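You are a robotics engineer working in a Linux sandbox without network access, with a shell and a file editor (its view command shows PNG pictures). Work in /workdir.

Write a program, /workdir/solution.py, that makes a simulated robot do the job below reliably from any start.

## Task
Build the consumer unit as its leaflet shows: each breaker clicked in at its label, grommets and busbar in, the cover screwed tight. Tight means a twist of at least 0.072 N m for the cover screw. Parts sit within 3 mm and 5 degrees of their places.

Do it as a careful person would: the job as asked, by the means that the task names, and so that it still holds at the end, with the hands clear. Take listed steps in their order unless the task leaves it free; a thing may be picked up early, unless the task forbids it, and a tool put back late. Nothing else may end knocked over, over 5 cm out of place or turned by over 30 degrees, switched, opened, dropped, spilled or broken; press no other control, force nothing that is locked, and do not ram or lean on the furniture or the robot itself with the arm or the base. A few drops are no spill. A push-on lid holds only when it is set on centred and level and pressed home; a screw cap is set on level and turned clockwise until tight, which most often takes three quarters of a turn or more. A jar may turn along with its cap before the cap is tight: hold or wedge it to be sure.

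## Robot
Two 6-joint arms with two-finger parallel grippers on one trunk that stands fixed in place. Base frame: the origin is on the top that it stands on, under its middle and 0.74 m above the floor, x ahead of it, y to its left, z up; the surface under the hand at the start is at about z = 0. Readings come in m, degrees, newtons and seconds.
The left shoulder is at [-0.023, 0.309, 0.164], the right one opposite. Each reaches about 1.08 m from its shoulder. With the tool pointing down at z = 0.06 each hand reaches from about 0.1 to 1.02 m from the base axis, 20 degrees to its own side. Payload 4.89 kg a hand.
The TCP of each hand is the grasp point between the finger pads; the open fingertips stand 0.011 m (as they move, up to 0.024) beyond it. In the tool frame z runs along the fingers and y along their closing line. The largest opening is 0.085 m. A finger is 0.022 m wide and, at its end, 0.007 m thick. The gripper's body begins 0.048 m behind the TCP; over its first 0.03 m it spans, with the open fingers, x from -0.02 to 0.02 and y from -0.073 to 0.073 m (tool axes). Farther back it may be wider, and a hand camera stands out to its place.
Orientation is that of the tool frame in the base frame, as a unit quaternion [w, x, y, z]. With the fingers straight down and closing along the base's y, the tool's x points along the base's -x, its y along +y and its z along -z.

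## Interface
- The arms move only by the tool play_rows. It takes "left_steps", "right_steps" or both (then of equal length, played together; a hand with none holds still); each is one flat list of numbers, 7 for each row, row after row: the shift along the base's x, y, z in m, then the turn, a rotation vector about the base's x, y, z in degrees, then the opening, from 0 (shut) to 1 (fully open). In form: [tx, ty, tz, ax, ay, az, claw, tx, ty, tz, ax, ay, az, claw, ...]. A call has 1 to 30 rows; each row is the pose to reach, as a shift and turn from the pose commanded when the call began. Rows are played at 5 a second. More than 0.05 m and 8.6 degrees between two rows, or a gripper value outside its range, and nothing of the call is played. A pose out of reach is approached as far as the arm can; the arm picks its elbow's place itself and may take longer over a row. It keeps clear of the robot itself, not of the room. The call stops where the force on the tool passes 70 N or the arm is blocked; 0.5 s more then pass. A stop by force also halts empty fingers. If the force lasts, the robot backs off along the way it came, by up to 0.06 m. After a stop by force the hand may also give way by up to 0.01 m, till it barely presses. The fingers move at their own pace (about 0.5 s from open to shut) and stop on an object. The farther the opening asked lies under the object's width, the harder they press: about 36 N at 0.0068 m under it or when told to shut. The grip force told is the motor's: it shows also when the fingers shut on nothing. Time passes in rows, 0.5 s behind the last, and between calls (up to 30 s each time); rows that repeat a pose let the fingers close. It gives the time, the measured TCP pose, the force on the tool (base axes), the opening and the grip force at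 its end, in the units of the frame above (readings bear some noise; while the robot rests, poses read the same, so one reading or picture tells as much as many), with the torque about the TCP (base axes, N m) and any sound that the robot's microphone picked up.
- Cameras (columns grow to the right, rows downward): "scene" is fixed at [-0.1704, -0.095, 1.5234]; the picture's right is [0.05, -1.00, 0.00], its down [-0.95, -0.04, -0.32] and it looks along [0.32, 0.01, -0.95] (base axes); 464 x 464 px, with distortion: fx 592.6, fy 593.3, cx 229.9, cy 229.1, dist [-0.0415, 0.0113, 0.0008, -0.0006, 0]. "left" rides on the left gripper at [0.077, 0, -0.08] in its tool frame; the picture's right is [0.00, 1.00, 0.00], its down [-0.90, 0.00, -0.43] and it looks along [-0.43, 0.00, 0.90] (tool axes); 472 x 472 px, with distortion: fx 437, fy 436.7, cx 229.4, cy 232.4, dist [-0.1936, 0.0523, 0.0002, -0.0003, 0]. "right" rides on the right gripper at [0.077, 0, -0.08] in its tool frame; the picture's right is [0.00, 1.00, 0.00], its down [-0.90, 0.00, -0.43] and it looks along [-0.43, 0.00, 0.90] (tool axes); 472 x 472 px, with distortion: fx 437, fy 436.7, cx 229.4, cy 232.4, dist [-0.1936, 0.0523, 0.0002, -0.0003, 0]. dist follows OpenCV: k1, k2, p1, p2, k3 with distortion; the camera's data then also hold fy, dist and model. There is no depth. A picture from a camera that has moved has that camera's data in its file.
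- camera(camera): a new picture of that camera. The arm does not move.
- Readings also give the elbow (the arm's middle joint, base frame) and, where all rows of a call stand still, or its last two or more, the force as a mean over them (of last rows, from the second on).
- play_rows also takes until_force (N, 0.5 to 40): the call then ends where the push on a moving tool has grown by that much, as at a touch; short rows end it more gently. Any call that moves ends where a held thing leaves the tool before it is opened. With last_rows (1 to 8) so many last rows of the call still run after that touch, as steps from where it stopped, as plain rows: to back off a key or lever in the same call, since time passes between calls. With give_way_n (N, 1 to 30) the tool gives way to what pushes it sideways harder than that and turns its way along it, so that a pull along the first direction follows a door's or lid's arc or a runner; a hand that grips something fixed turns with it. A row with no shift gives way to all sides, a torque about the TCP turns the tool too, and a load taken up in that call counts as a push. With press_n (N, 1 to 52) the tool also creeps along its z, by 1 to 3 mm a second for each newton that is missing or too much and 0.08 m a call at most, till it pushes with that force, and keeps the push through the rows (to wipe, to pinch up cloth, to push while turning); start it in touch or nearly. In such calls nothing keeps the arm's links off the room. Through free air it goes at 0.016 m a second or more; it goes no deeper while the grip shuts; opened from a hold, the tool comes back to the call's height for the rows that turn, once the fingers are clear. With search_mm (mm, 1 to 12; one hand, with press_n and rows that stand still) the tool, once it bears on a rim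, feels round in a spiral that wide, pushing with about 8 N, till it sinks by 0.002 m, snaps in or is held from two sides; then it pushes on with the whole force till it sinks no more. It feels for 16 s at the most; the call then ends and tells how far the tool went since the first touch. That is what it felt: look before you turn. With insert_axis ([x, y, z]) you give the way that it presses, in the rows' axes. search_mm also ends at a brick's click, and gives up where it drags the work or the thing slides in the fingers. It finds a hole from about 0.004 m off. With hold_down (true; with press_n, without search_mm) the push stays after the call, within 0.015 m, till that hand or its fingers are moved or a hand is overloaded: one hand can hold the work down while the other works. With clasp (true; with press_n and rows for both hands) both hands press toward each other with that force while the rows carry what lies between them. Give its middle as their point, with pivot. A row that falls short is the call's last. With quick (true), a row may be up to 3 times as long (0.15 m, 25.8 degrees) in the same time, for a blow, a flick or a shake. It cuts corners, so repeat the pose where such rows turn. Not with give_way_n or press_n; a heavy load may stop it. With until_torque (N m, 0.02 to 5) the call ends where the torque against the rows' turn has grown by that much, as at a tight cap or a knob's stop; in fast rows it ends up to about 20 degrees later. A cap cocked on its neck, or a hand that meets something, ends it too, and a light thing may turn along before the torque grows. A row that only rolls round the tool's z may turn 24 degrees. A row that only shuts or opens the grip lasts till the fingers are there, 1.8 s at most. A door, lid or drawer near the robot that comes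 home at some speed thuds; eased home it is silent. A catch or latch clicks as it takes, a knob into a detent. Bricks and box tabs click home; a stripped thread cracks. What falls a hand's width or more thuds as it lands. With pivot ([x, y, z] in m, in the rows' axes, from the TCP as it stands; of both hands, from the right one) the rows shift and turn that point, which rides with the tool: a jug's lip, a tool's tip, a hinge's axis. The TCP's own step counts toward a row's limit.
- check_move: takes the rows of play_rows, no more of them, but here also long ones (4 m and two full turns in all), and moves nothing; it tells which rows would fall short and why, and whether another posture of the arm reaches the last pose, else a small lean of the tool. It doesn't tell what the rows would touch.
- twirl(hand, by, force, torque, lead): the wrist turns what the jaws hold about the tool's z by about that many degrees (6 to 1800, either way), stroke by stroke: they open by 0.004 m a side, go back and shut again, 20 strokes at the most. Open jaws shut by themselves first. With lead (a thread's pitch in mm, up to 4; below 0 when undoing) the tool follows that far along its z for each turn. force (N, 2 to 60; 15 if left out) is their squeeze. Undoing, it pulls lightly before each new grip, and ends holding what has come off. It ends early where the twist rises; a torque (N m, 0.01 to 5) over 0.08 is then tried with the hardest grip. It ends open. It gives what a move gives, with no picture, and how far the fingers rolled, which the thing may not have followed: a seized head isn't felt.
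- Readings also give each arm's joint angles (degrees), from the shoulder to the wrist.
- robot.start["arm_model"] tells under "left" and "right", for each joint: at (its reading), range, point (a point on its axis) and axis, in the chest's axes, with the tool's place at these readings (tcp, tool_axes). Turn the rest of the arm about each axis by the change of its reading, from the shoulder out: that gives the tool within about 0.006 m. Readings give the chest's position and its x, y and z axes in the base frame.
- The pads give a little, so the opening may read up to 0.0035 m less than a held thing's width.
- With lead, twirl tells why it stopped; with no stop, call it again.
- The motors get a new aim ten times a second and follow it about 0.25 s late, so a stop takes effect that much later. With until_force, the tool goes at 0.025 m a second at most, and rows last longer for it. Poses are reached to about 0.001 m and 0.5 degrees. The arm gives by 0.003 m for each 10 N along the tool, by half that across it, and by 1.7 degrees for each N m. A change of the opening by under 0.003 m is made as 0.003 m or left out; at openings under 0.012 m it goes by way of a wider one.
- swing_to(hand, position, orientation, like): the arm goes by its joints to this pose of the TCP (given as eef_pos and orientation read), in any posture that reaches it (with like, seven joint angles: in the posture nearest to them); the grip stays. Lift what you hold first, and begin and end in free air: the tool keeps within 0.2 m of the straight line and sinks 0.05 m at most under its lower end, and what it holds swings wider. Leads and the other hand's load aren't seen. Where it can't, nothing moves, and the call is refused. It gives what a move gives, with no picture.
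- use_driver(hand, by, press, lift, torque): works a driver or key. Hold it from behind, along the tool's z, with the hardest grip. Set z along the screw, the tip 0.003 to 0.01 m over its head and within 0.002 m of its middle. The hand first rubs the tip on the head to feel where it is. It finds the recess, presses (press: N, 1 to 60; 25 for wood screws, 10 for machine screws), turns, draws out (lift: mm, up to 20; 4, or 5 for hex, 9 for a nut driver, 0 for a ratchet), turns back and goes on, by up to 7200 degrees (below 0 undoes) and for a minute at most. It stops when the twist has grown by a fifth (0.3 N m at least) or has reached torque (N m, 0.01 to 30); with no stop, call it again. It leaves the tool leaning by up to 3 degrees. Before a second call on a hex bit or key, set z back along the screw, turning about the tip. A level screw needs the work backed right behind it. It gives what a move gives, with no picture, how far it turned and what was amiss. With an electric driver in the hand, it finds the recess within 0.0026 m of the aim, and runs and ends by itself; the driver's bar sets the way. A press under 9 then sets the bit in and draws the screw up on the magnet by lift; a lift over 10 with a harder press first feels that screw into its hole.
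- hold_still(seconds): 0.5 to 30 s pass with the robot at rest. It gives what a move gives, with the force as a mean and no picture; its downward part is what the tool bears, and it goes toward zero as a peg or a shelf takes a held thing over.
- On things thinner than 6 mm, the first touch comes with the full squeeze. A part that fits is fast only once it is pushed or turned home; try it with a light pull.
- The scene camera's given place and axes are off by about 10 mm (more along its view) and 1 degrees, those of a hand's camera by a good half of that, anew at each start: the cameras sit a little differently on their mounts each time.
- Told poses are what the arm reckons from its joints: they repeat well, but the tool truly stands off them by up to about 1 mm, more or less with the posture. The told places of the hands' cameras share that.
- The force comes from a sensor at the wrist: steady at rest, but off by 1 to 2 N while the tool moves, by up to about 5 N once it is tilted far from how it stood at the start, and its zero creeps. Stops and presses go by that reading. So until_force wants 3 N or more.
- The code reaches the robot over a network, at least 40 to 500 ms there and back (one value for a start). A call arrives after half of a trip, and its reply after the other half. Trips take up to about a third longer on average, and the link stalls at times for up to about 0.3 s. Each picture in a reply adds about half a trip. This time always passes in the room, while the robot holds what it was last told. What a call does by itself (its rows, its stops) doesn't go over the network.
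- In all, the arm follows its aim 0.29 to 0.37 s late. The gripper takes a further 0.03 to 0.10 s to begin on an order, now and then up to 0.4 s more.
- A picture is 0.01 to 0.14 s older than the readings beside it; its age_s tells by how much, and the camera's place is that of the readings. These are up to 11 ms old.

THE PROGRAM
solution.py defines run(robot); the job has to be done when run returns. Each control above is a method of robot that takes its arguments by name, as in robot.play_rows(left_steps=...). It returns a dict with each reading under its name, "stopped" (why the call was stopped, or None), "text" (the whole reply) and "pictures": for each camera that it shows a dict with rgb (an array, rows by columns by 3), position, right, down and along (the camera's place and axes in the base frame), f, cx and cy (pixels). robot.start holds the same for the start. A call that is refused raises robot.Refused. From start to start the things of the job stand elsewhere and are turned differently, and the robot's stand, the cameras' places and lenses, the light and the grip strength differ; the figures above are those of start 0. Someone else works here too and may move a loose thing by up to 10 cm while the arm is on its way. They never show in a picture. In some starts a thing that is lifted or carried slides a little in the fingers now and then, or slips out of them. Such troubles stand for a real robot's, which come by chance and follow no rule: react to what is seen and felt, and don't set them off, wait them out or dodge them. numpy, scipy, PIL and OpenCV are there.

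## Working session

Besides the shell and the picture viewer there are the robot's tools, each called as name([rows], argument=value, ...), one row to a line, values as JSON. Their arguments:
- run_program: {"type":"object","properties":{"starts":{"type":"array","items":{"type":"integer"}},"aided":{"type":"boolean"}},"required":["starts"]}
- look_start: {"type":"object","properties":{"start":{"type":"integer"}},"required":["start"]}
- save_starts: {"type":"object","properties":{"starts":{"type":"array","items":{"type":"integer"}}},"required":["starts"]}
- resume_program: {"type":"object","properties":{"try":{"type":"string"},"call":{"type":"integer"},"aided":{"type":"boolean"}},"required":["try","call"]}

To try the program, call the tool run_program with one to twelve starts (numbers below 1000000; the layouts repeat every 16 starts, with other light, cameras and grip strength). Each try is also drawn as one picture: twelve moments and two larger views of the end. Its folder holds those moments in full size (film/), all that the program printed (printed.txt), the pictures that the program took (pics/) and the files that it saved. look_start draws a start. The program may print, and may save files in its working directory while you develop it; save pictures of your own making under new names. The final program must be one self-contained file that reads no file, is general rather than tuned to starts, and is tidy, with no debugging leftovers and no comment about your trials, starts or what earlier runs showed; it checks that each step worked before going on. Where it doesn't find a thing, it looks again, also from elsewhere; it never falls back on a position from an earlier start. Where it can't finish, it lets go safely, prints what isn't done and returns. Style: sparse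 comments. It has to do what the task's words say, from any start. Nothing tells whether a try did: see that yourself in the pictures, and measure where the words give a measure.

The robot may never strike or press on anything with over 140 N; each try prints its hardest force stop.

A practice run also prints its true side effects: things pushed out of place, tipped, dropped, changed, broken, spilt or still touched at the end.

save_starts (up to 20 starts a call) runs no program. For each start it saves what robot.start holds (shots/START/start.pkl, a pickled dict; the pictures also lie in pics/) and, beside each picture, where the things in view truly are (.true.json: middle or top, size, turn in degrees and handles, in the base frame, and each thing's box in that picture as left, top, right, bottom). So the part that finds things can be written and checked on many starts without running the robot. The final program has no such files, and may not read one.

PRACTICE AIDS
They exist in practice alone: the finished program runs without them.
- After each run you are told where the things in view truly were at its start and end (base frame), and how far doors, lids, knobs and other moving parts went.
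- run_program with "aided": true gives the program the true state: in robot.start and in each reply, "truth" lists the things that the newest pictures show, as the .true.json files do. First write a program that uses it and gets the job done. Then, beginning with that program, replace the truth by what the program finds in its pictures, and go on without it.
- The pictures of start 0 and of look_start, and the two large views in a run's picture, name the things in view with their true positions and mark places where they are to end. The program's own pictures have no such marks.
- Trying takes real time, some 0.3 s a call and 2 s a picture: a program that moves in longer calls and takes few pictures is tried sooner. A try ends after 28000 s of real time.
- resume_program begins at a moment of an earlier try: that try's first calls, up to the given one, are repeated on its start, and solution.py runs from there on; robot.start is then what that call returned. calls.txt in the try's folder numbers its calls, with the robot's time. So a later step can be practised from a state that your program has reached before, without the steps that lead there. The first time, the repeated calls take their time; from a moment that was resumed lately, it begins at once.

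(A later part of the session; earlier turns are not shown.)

run_program(starts=[177,178,179,180,181,182,183,184])

```text
start 177: the program ran to its end; ended at 1354 s after 477 calls; force stops 0; side effects: none; picture: runs/065_start177/film.png
truly, at the start (base frame, m): comb busbar middle [0.12, -0.15, 0.014], turned -179.0 degrees; cable grommet middle [0.179, 0.254, 0.015], turned 123.0 degrees; cable grommet middle [0.244, 0.178, 0.015], turned -133.0 degrees; consumer unit cover middle [0.376, 0.305, 0.013], turned -81.0 degrees; main switch middle [0.234, -0.488, 0.018], turned -167.0 degrees; earth leakage breaker middle [0.133, -0.244, 0.018], turned -26.0 degrees; oven breaker middle [0.25, -0.308, 0.041], turned -95.0 degrees; hob breaker middle [0.348, -0.188, 0.041], turned -96.0 degrees; socket breaker middle [0.386, -0.424, 0.041], turned -72.0 degrees; fan breaker middle [0.251, -0.236, 0.041], turned -92.0 degrees; lighting breaker middle [0.38, -0.295, 0.041], turned -63.0 degrees; blanking piece middle [0.26, -0.388, 0.036], turned -67.0 degrees; cover screw middle [0.254, 0.265, 0.003], turned 82.0 degrees; electric cross screwdriver middle [0.482, -0.302, 0.159], turned -85.0 degrees; way bar (green end pushed in: it drives in; red: o middle [0.478, -0.302, 0.108], slid to 0.005 (shut -0.005, open 0.005); consumer unit leaflet middle [0.584, 0.131, 0.133], turned -91.0 degrees
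truly, at the end (base frame, m): cable grommet middle [0.429, -0.075, 0.067], turned -90.0 degrees; cable grommet middle [0.429, 0.045, 0.067], turned -90.0 degrees; cable grommet middle [0.429, -0.015, 0.067], turned -90.0 degrees; consumer unit cover middle [0.355, -0.015, 0.09], turned -90.0 degrees; main switch middle [0.355, 0.057, 0.058], turned -90.0 degrees; earth leakage breaker middle [0.355, 0.021, 0.058], turned -90.0 degrees; oven breaker middle [0.355, -0.006, 0.058], turned -90.0 degrees; hob breaker middle [0.355, -0.024, 0.058], turned -90.0 degrees; socket breaker middle [0.355, -0.042, 0.058], turned -90.0 degrees; fan breaker middle [0.355, -0.06, 0.058], turned -90.0 degrees; lighting breaker middle [0.355, -0.078, 0.058], turned -90.0 degrees; blanking piece middle [0.355, -0.096, 0.053], turned 90.0 degrees; cover screw middle [0.355, 0.089, 0.081], turned -12.0 degrees; cover screw middle [0.355, -0.119, 0.081], turned 165.0 degrees
truly, parts that move: way bar (green end pushed in: it drives in; red: o slides from -5 (shut) to 5 (open) mm: 5 at the start, 5 to 5 on the way, 5 at the end; electric cross screwdriver shaft turns from 0 (shut) to 360 (open) degrees: 0 at the start, 0 to 0 on the way, 0 at the end
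The consumer unit is built.

start 178: the program ran to its end; ended at 1456 s after 523 calls; force stops 0; side effects: none; picture: runs/065_start178/film.png
truly, at the start (base frame, m): comb busbar middle [0.132, 0.036, 0.014], turned 50.0 degrees; cable grommet middle [0.149, 0.242, 0.015], turned -23.0 degrees; cable grommet middle [0.21, 0.16, 0.023], turned -90.0 degrees; cable grommet middle [0.21, 0.1, 0.023], turned -90.0 degrees; consumer unit cover middle [0.361, 0.274, 0.013], turned -97.0 degrees; main switch middle [0.02, -0.166, 0.018], turned 127.0 degrees; earth leakage breaker middle [0.189, -0.136, 0.018], turned 76.0 degrees; oven breaker middle [0.223, -0.306, 0.041], turned -87.0 degrees; hob breaker middle [0.383, -0.212, 0.041], turned -89.0 degrees; socket breaker middle [0.376, -0.358, 0.041], turned -86.0 degrees; fan breaker middle [0.261, -0.24, 0.041], turned -82.0 degrees; lighting breaker middle [0.381, -0.29, 0.041], turned -66.0 degrees; blanking piece middle [0.146, -0.256, 0.036], turned -80.0 degrees; cover screw middle [0.158, 0.182, 0.003], turned -68.0 degrees; consumer unit leaflet middle [0.579, 0.022, 0.133], turned -90.0 degrees; electric cross screwdriver middle [0.504, -0.285, 0.159], turned -108.0 degrees
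truly, at the end (base frame, m): consumer unit cover middle [0.355, -0.015, 0.09], turned -90.0 degrees; main switch middle [0.355, 0.057, 0.058], turned -90.0 degrees; earth leakage breaker middle [0.355, 0.021, 0.058], turned -90.0 degrees; oven breaker middle [0.355, -0.006, 0.058], turned -90.0 degrees; hob breaker middle [0.355, -0.024, 0.058], turned -90.0 degrees; socket breaker middle [0.355, -0.042, 0.058], turned -90.0 degrees; fan breaker middle [0.355, -0.06, 0.058], turned -90.0 degrees; lighting breaker middle [0.355, -0.078, 0.058], turned -90.0 degrees; blanking piece middle [0.355, -0.096, 0.053], turned 90.0 degrees; cover screw middle [0.355, -0.119, 0.081], turned 134.0 degrees
truly, parts that move: way bar (green end pushed in: it drives in; red: o slides from -5 (shut) to 5 (open) mm: 5 at the start, 5 to 5 on the way, 5 at the end; electric cross screwdriver shaft turns from 0 (shut) to 360 (open) degrees: 0 at the start, 0 to 0 on the way, 0 at the end
The consumer unit is built.

start 179: the program ran to its end; ended at 1274 s after 480 calls; force stops 0; side effects: none; picture: runs/065_start179/film.png
truly, at the start (base frame, m): comb busbar middle [0.106, 0.051, 0.014], turned 134.0 degrees; cable grommet middle [0.262, 0.238, 0.015], turned 82.0 degrees; cable grommet middle [0.102, 0.137, 0.015], turned -57.0 degrees; cable grommet middle [0.246, 0.083, 0.015], turned 167.0 degrees; consumer unit cover middle [0.362, 0.369, 0.013], turned -89.0 degrees; main switch middle [0.228, -0.435, 0.018], turned -102.0 degrees; earth leakage breaker middle [0.135, -0.06, 0.018], turned 73.0 degrees; oven breaker middle [0.2, -0.149, 0.041], turned -107.0 degrees; hob breaker middle [0.369, -0.144, 0.041], turned -95.0 degrees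; socket breaker middle [0.413, -0.27, 0.041], turned -114.0 degrees; fan breaker middle [0.229, -0.235, 0.041], turned -69.0 degrees; lighting breaker middle [0.332, -0.192, 0.041], turned -98.0 degrees; blanking piece middle [0.348, -0.353, 0.036], turned -69.0 degrees; electric cross screwdriver middle [0.532, -0.26, 0.159], turned -65.0 degrees; way bar (green end pushed in: it drives in; red: o middle [0.528, -0.262, 0.108], slid to 0.005 (shut -0.005, open 0.005); electric cross screwdriver shaft middle [0.533, -0.26, 0.055], turned to 0.0 degrees (shut 0.0, open 360.0)
truly, at the end (base frame, m): consumer unit cover middle [0.355, 0.035, 0.09], turned -90.0 degrees; main switch middle [0.355, 0.107, 0.058], turned -90.0 degrees; earth leakage breaker middle [0.355, 0.071, 0.058], turned -90.0 degrees; oven breaker middle [0.355, 0.044, 0.058], turned -90.0 degrees; hob breaker middle [0.355, 0.026, 0.058], turned -90.0 degrees; socket breaker middle [0.355, 0.008, 0.058], turned -90.0 degrees; fan breaker middle [0.355, -0.01, 0.058], turned -90.0 degrees; lighting breaker middle [0.355, -0.028, 0.058], turned -90.0 degrees; blanking piece middle [0.355, -0.046, 0.053], turned 91.0 degrees; cover screw middle [0.355, -0.069, 0.081], turned 137.0 degrees
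truly, parts that move: way bar (green end pushed in: it drives in; red: o slides from -5 (shut) to 5 (open) mm: 5 at the start, 5 to 5 on the way, 5 at the end; electric cross screwdriver shaft turns from 0 (shut) to 360 (open) degrees: 0 at the start, 0 to 0 on the way, 0 at the end
The consumer unit is built.

start 180: the program ran to its end; ended at 1275 s after 486 calls; force stops 0; side effects: none; picture: runs/065_start180/film.png
truly, at the start (base frame, m): comb busbar middle [0.161, -0.038, 0.014], turned -83.0 degrees; cable grommet middle [0.145, 0.254, 0.015], turned 129.0 degrees; cable grommet middle [0.094, 0.112, 0.015], turned 75.0 degrees; cable grommet middle [0.098, 0.013, 0.015], turned -172.0 degrees; consumer unit cover middle [0.35, 0.3, 0.013], turned -106.0 degrees; main switch middle [0.347, -0.442, 0.018], turned -132.0 degrees; oven breaker middle [0.21, -0.208, 0.041], turned -71.0 degrees; hob breaker middle [0.44, -0.195, 0.041], turned -103.0 degrees; socket breaker middle [0.366, -0.362, 0.041], turned -111.0 degrees; lighting breaker middle [0.336, -0.225, 0.041], turned -94.0 degrees; blanking piece middle [0.227, -0.392, 0.036], turned -123.0 degrees; consumer unit leaflet middle [0.614, 0.016, 0.133], turned -92.0 degrees; electric cross screwdriver middle [0.502, -0.294, 0.159], turned -80.0 degrees; way bar (green end pushed in: it drives in; red: o middle [0.498, -0.294, 0.108], slid to 0.005 (shut -0.005, open 0.005); electric cross screwdriver shaft middle [0.503, -0.293, 0.055], turned to 0.0 degrees (shut 0.0, open 360.0); tool block middle [0.503, -0.293, 0.035], turned -80.0 degrees
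truly, at the end (base frame, m): consumer unit cover middle [0.355, -0.015, 0.09], turned -90.0 degrees; main switch middle [0.355, 0.057, 0.058], turned -90.0 degrees; earth leakage breaker middle [0.355, 0.021, 0.058], turned -90.0 degrees; oven breaker middle [0.355, -0.006, 0.058], turned -90.0 degrees; hob breaker middle [0.355, -0.024, 0.058], turned -90.0 degrees; socket breaker middle [0.355, -0.042, 0.058], turned -90.0 degrees; fan breaker middle [0.355, -0.06, 0.058], turned -90.0 degrees; lighting breaker middle [0.355, -0.078, 0.058], turned -90.0 degrees; blanking piece middle [0.355, -0.096, 0.053], turned 90.0 degrees; cover screw middle [0.355, -0.119, 0.081], turned 160.0 degrees
truly, parts that move: way bar (green end pushed in: it drives in; red: o slides from -5 (shut) to 5 (open) mm: 5 at the start, 5 to 5 on the way, 5 at the end; electric cross screwdriver shaft turns from 0 (shut) to 360 (open) degrees: 0 at the start, -4662.2 to 0 on the way, -4662.2 at the end
The consumer unit is built.

start 181: the program ran to its end; ended at 1528 s after 580 calls; force stops 0; side effects: none; picture: runs/065_start181/film.png
truly, at the start (base frame, m): comb busbar middle [0.128, -0.077, 0.014], turned 109.0 degrees; cable grommet middle [0.129, 0.079, 0.015], turned 105.0 degrees; cable grommet middle [0.261, 0.14, 0.015], turned 22.0 degrees; cable grommet middle [0.178, 0.1, 0.015], turned -120.0 degrees; consumer unit cover middle [0.346, 0.303, 0.013], turned 106.0 degrees; main switch middle [0.446, -0.407, 0.018], turned 55.0 degrees; earth leakage breaker middle [0.159, -0.204, 0.018], turned -20.0 degrees; oven breaker middle [0.321, -0.326, 0.041], turned -88.0 degrees; hob breaker middle [0.285, -0.198, 0.041], turned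 -77.0 degrees; socket breaker middle [0.286, -0.407, 0.041], turned -103.0 degrees; fan breaker middle [0.256, -0.252, 0.041], turned -80.0 degrees; lighting breaker middle [0.415, -0.193, 0.041], turned -108.0 degrees; blanking piece middle [0.19, -0.322, 0.036], turned -114.0 degrees; consumer unit leaflet middle [0.57, 0.082, 0.133], turned -88.0 degrees; electric cross screwdriver middle [0.522, -0.266, 0.159], turned -94.0 degrees; way bar (green end pushed in: it drives in; red: o middle [0.518, -0.266, 0.108], slid to 0.005 (shut -0.005, open 0.005)
truly, at the end (base frame, m): cable grommet middle [0.429, -0.015, 0.067], turned 90.0 degrees; cable grommet middle [0.429, 0.045, 0.067], turned 90.0 degrees; cable grommet middle [0.429, -0.075, 0.067], turned 90.0 degrees; consumer unit cover middle [0.355, -0.015, 0.09], turned -90.0 degrees; main switch middle [0.355, 0.057, 0.058], turned -90.0 degrees; earth leakage breaker middle [0.355, 0.021, 0.058], turned -90.0 degrees; oven breaker middle [0.355, -0.006, 0.058], turned -90.0 degrees; hob breaker middle [0.355, -0.024, 0.058], turned -90.0 degrees; socket breaker middle [0.355, -0.042, 0.058], turned -90.0 degrees; fan breaker middle [0.355, -0.06, 0.058], turned -90.0 degrees; lighting breaker middle [0.355, -0.078, 0.058], turned -90.0 degrees; blanking piece middle [0.355, -0.096, 0.053], turned 90.0 degrees; cover screw middle [0.355, -0.119, 0.081], turned 134.0 degrees; cover screw middle [0.355, 0.089, 0.081], turned -31.0 degrees
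truly, parts that move: way bar (green end pushed in: it drives in; red: o slides from -5 (shut) to 5 (open) mm: 5 at the start, 5 to 5 on the way, 5 at the end; electric cross screwdriver shaft turns from 0 (shut) to 360 (open) degrees: 0 at the start, 0 to 0 on the way, 0 at the end
The consumer unit is built.

start 182: the program ran to its end; ended at 1628 s after 559 calls; force stops 0; side effects: none; picture: runs/065_start182/film.png
truly, at the start (base frame, m): comb busbar middle [0.12, -0.012, 0.014], turned 89.0 degrees; cable grommet middle [0.142, 0.229, 0.015], turned 0.0 degrees; cable grommet middle [0.327, 0.149, 0.015], turned 155.0 degrees; cable grommet middle [0.174, 0.061, 0.015], turned -52.0 degrees; consumer unit cover middle [0.36, 0.301, 0.013], turned 86.0 degrees; main switch middle [0.508, -0.409, 0.018], turned -46.0 degrees; earth leakage breaker middle [0.117, -0.177, 0.018], turned 95.0 degrees; oven breaker middle [0.377, -0.308, 0.041], turned -97.0 degrees; hob breaker middle [0.366, -0.209, 0.041], turned -107.0 degrees; socket breaker middle [0.379, -0.36, 0.041], turned -96.0 degrees; fan breaker middle [0.175, -0.275, 0.041], turned -84.0 degrees; lighting breaker middle [0.259, -0.211, 0.041], turned -85.0 degrees; blanking piece middle [0.255, -0.369, 0.036], turned -103.0 degrees; cover screw middle [0.164, 0.397, 0.003], turned 156.0 degrees; consumer unit leaflet middle [0.613, 0.033, 0.133], turned -93.0 degrees; electric cross screwdriver middle [0.531, -0.278, 0.159], turned -89.0 degrees
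truly, at the end (base frame, m): consumer unit cover middle [0.355, -0.015, 0.09], turned -90.0 degrees; cover screw middle [0.355, -0.119, 0.081], turned 158.0 degrees
truly, parts that move: way bar (green end pushed in: it drives in; red: o slides from -5 (shut) to 5 (open) mm: 5 at the start, 5 to 5 on the way, 5 at the end; electric cross screwdriver shaft turns from 0 (shut) to 360 (open) degrees: 0 at the start, 0 to 0 on the way, 0 at the end
The consumer unit is built.

start 183: the program ran to its end; ended at 1225 s after 479 calls; force stops 0; side effects: none; picture: runs/065_start183/film.png
truly, at the start (base frame, m): comb busbar middle [0.136, 0.058, 0.014], turned 91.0 degrees; cable grommet middle [0.105, 0.226, 0.015], turned -38.0 degrees; cable grommet middle [0.097, 0.134, 0.015], turned -11.0 degrees; cable grommet middle [0.174, 0.071, 0.015], turned 156.0 degrees; consumer unit cover middle [0.37, 0.322, 0.013], turned 15.0 degrees; main switch middle [0.443, -0.439, 0.018], turned 93.0 degrees; earth leakage breaker middle [0.192, -0.18, 0.018], turned -128.0 degrees; oven breaker middle [0.281, -0.316, 0.041], turned -68.0 degrees; hob breaker middle [0.351, -0.183, 0.041], turned -98.0 degrees; socket breaker middle [0.337, -0.416, 0.041], turned -97.0 degrees; fan breaker middle [0.176, -0.282, 0.041], turned -100.0 degrees; lighting breaker middle [0.348, -0.244, 0.041], turned -94.0 degrees; blanking piece middle [0.306, -0.369, 0.036], turned -91.0 degrees; consumer unit leaflet middle [0.614, 0.015, 0.133], turned -90.0 degrees; electric cross screwdriver middle [0.482, -0.281, 0.159], turned -107.0 degrees; way bar (green end pushed in: it drives in; red: o middle [0.478, -0.28, 0.108], slid to 0.005 (shut -0.005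, open 0.005)
truly, at the end (base frame, m): cable grommet middle [0.429, -0.075, 0.067], turned -90.0 degrees; cable grommet middle [0.429, 0.045, 0.067], turned -90.0 degrees; cable grommet middle [0.429, -0.015, 0.067], turned 90.0 degrees; consumer unit cover middle [0.355, -0.015, 0.09], turned -90.0 degrees; main switch middle [0.355, 0.057, 0.058], turned -90.0 degrees; earth leakage breaker middle [0.355, 0.021, 0.058], turned -90.0 degrees; oven breaker middle [0.355, -0.006, 0.058], turned -90.0 degrees; hob breaker middle [0.355, -0.024, 0.058], turned -90.0 degrees; socket breaker middle [0.355, -0.042, 0.058], turned -90.0 degrees; fan breaker middle [0.355, -0.06, 0.058], turned -90.0 degrees; lighting breaker middle [0.355, -0.078, 0.058], turned -90.0 degrees; blanking piece middle [0.355, -0.096, 0.053], turned -90.0 degrees; cover screw middle [0.355, 0.089, 0.081], turned -31.0 degrees
truly, parts that move: way bar (green end pushed in: it drives in; red: o slides from -5 (shut) to 5 (open) mm: 5 at the start, 5 to 5 on the way, 5 at the end; electric cross screwdriver shaft turns from 0 (shut) to 360 (open) degrees: 0 at the start, 0 to 0 on the way, 0 at the end
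The consumer unit is built.

start 184: the program ran to its end; ended at 1554 s after 565 calls; force stops 0; side effects: none; picture: runs/065_start184/film.png
truly, at the start (base frame, m): comb busbar middle [0.142, 0.056, 0.005], turned -109.0 degrees; cable grommet middle [0.034, 0.186, 0.015], turned -106.0 degrees; cable grommet middle [0.067, 0.109, 0.015], turned 120.0 degrees; cable grommet middle [0.139, 0.123, 0.015], turned -154.0 degrees; consumer unit cover middle [0.376, 0.305, 0.013], turned -92.0 degrees; main switch middle [0.214, -0.086, 0.018], turned -108.0 degrees; earth leakage breaker middle [0.208, -0.171, 0.018], turned 128.0 degrees; oven breaker middle [0.203, -0.263, 0.041], turned -91.0 degrees; hob breaker middle [0.411, -0.154, 0.041], turned -85.0 degrees; socket breaker middle [0.294, -0.364, 0.041], turned -66.0 degrees; fan breaker middle [0.233, -0.223, 0.041], turned -98.0 degrees; lighting breaker middle [0.389, -0.23, 0.041], turned -78.0 degrees; electric cross screwdriver middle [0.515, -0.219, 0.159], turned -91.0 degrees; way bar (green end pushed in: it drives in; red: o middle [0.51, -0.219, 0.108], slid to 0.005 (shut -0.005, open 0.005); electric cross screwdriver shaft middle [0.516, -0.219, 0.055], turned to 0.0 degrees (shut 0.0, open 360.0); tool block middle [0.516, -0.219, 0.035], turned -91.0 degrees
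truly, at the end (base frame, m): cable grommet middle [0.429, -0.025, 0.067], turned -90.0 degrees; cable grommet middle [0.429, 0.095, 0.067], turned 90.0 degrees; cable grommet middle [0.429, 0.035, 0.067], turned -90.0 degrees; consumer unit cover middle [0.355, 0.035, 0.089], turned -90.0 degrees; main switch middle [0.355, 0.107, 0.058], turned -90.0 degrees; earth leakage breaker middle [0.355, 0.071, 0.058], turned -90.0 degrees; oven breaker middle [0.355, 0.044, 0.058], turned -90.0 degrees; hob breaker middle [0.355, 0.026, 0.058], turned -90.0 degrees; socket breaker middle [0.355, 0.008, 0.058], turned -90.0 degrees; fan breaker middle [0.355, -0.01, 0.058], turned -90.0 degrees; lighting breaker middle [0.355, -0.028, 0.058], turned -90.0 degrees; blanking piece middle [0.355, -0.046, 0.053], turned 90.0 degrees; cover screw middle [0.355, -0.069, 0.081], turned 171.0 degrees; cover screw middle [0.355, 0.139, 0.081], turned -123.0 degrees
truly, parts that move: way bar (green end pushed in: it drives in; red: o slides from -5 (shut) to 5 (open) mm: 5 at the start, 5 to 5 on the way, 5 at the end; electric cross screwdriver shaft turns from 0 (shut) to 360 (open) degrees: 0 at the start, 0 to 0 on the way, 0 at the end
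The consumer unit is built.
```

```bash
cd /workdir; ls runs/065_start180; grep -n use_driver runs/065_start18[0-3]/calls.txt | cut -c1-400; cat /tmp/last.py; python3 /tmp/last.py 065 2
```

```text
calls.txt
film
film.png
pics
printed.txt
solution.py
runs/065_start180/calls.txt:467:467 1204.0 s use_driver
runs/065_start180/calls.txt:477:477 1251.5 s use_driver
runs/065_start181/calls.txt:561:561 1459.2 s use_driver
runs/065_start181/calls.txt:571:571 1503.2 s use_driver
runs/065_start182/calls.txt:540:540 1556.8 s use_driver
runs/065_start182/calls.txt:550:550 1602.0 s use_driver
runs/065_start183/calls.txt:460:460 1154.1 s use_driver
runs/065_start183/calls.txt:470:470 1201.0 s use_driver
import sys,glob,cv2,numpy as np
run=sys.argv[1]; n=int(sys.argv[2]) if sys.argv[2:] else 2
rows=[]
for d in sorted(glob.glob(f'/workdir/runs/{run}_start*')):
    ps=sorted(glob.glob(d+'/pics/*.png'))[-n:]
    ims=[cv2.resize(cv2.imread(p),(400,400)) for p in ps]
    for im,p in zip(ims,ps): cv2.putText(im,d[-3:]+' '+p.split('/')[-1],(5,20),0,0.6,(0,255,255),2)
    rows+=ims
while len(rows)%4: rows.append(np.zeros((400,400,3),np.uint8))
cv2.imwrite('/workdir/v/a.png',np.vstack([np.hstack(rows[i:i+4]) for i in range(0,len(rows),4)]))
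```

View /workdir/runs/065_start180/film.png

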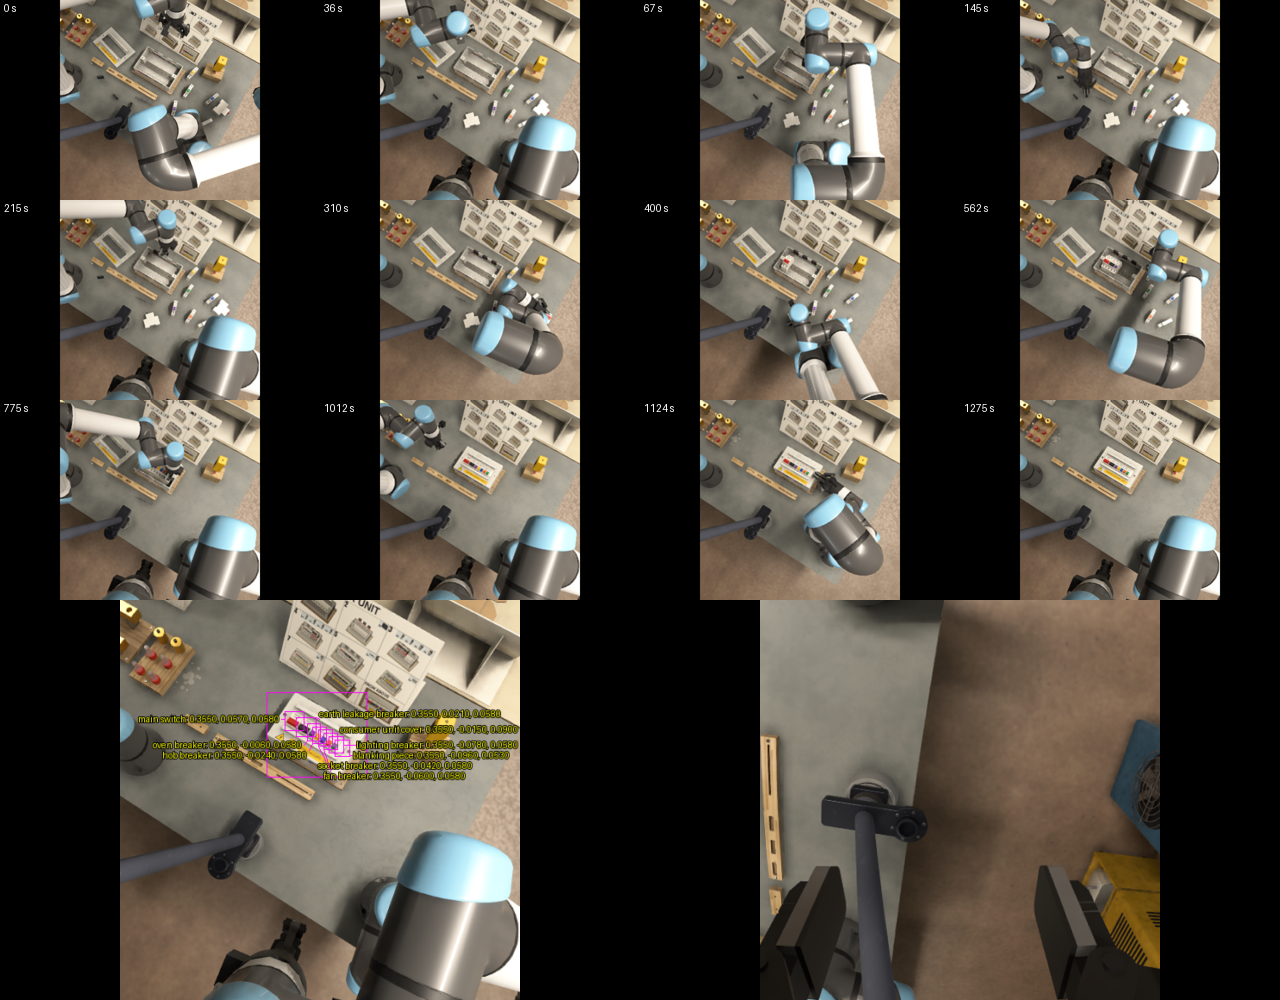

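View /workdir/v/a.png

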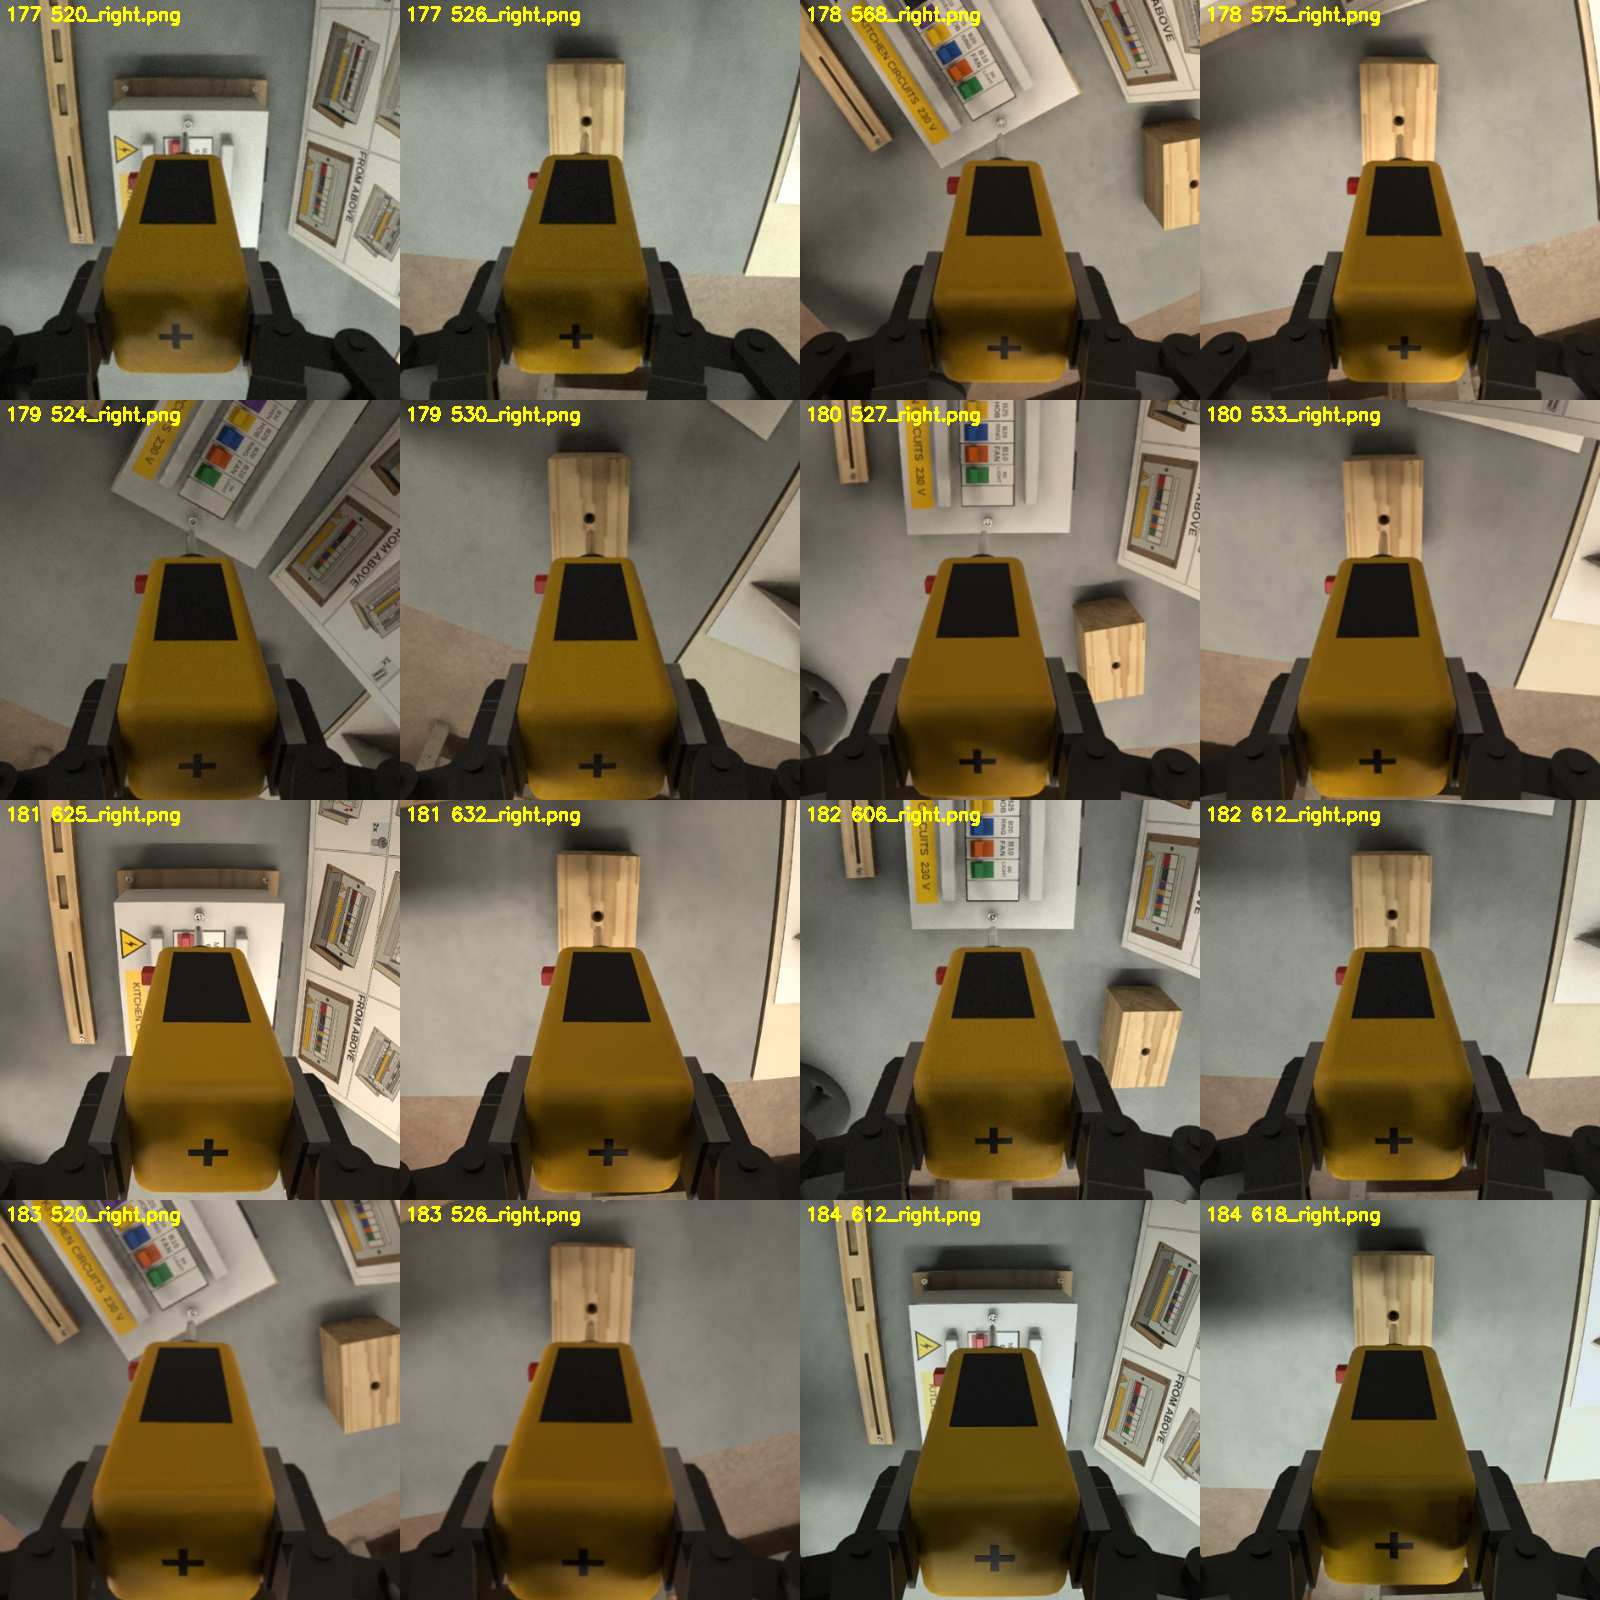

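```bash
cd /workdir; tail -32 runs/065_start180/calls.txt; ls runs/065_start180/pics | tail -20
```

```text
455 1152.4 s play_rows
456 1155.9 s play_rows
457 1156.0 s camera
458 1157.5 s play_rows
459 1162.8 s play_rows
460 1166.0 s play_rows
461 1166.1 s camera
462 1168.5 s play_rows
463 1172.1 s play_rows
464 1174.8 s play_rows
465 1174.8 s camera
466 1176.8 s play_rows
467 1204.0 s use_driver
468 1205.5 s play_rows
469 1207.4 s play_rows
470 1209.7 s play_rows
471 1209.8 s camera
472 1212.2 s play_rows
473 1215.6 s play_rows
474 1218.2 s play_rows
475 1218.3 s camera
476 1220.5 s play_rows
477 1251.5 s use_driver
478 1253.0 s play_rows
479 1254.9 s play_rows
480 1257.0 s play_rows
481 1257.1 s camera
482 1262.6 s play_rows
483 1264.1 s play_rows
484 1268.2 s play_rows
485 1273.3 s play_rows
486 1274.8 s play_rows
466_right.json
466_right.png
475_right.json
475_right.png
477_right.json
477_right.png
505_right.json
505_right.png
508_right.json
508_right.png
512_right.json
512_right.png
516_right.json
516_right.png
523_right.json
523_right.png
527_right.json
527_right.png
533_right.json
533_right.png
```

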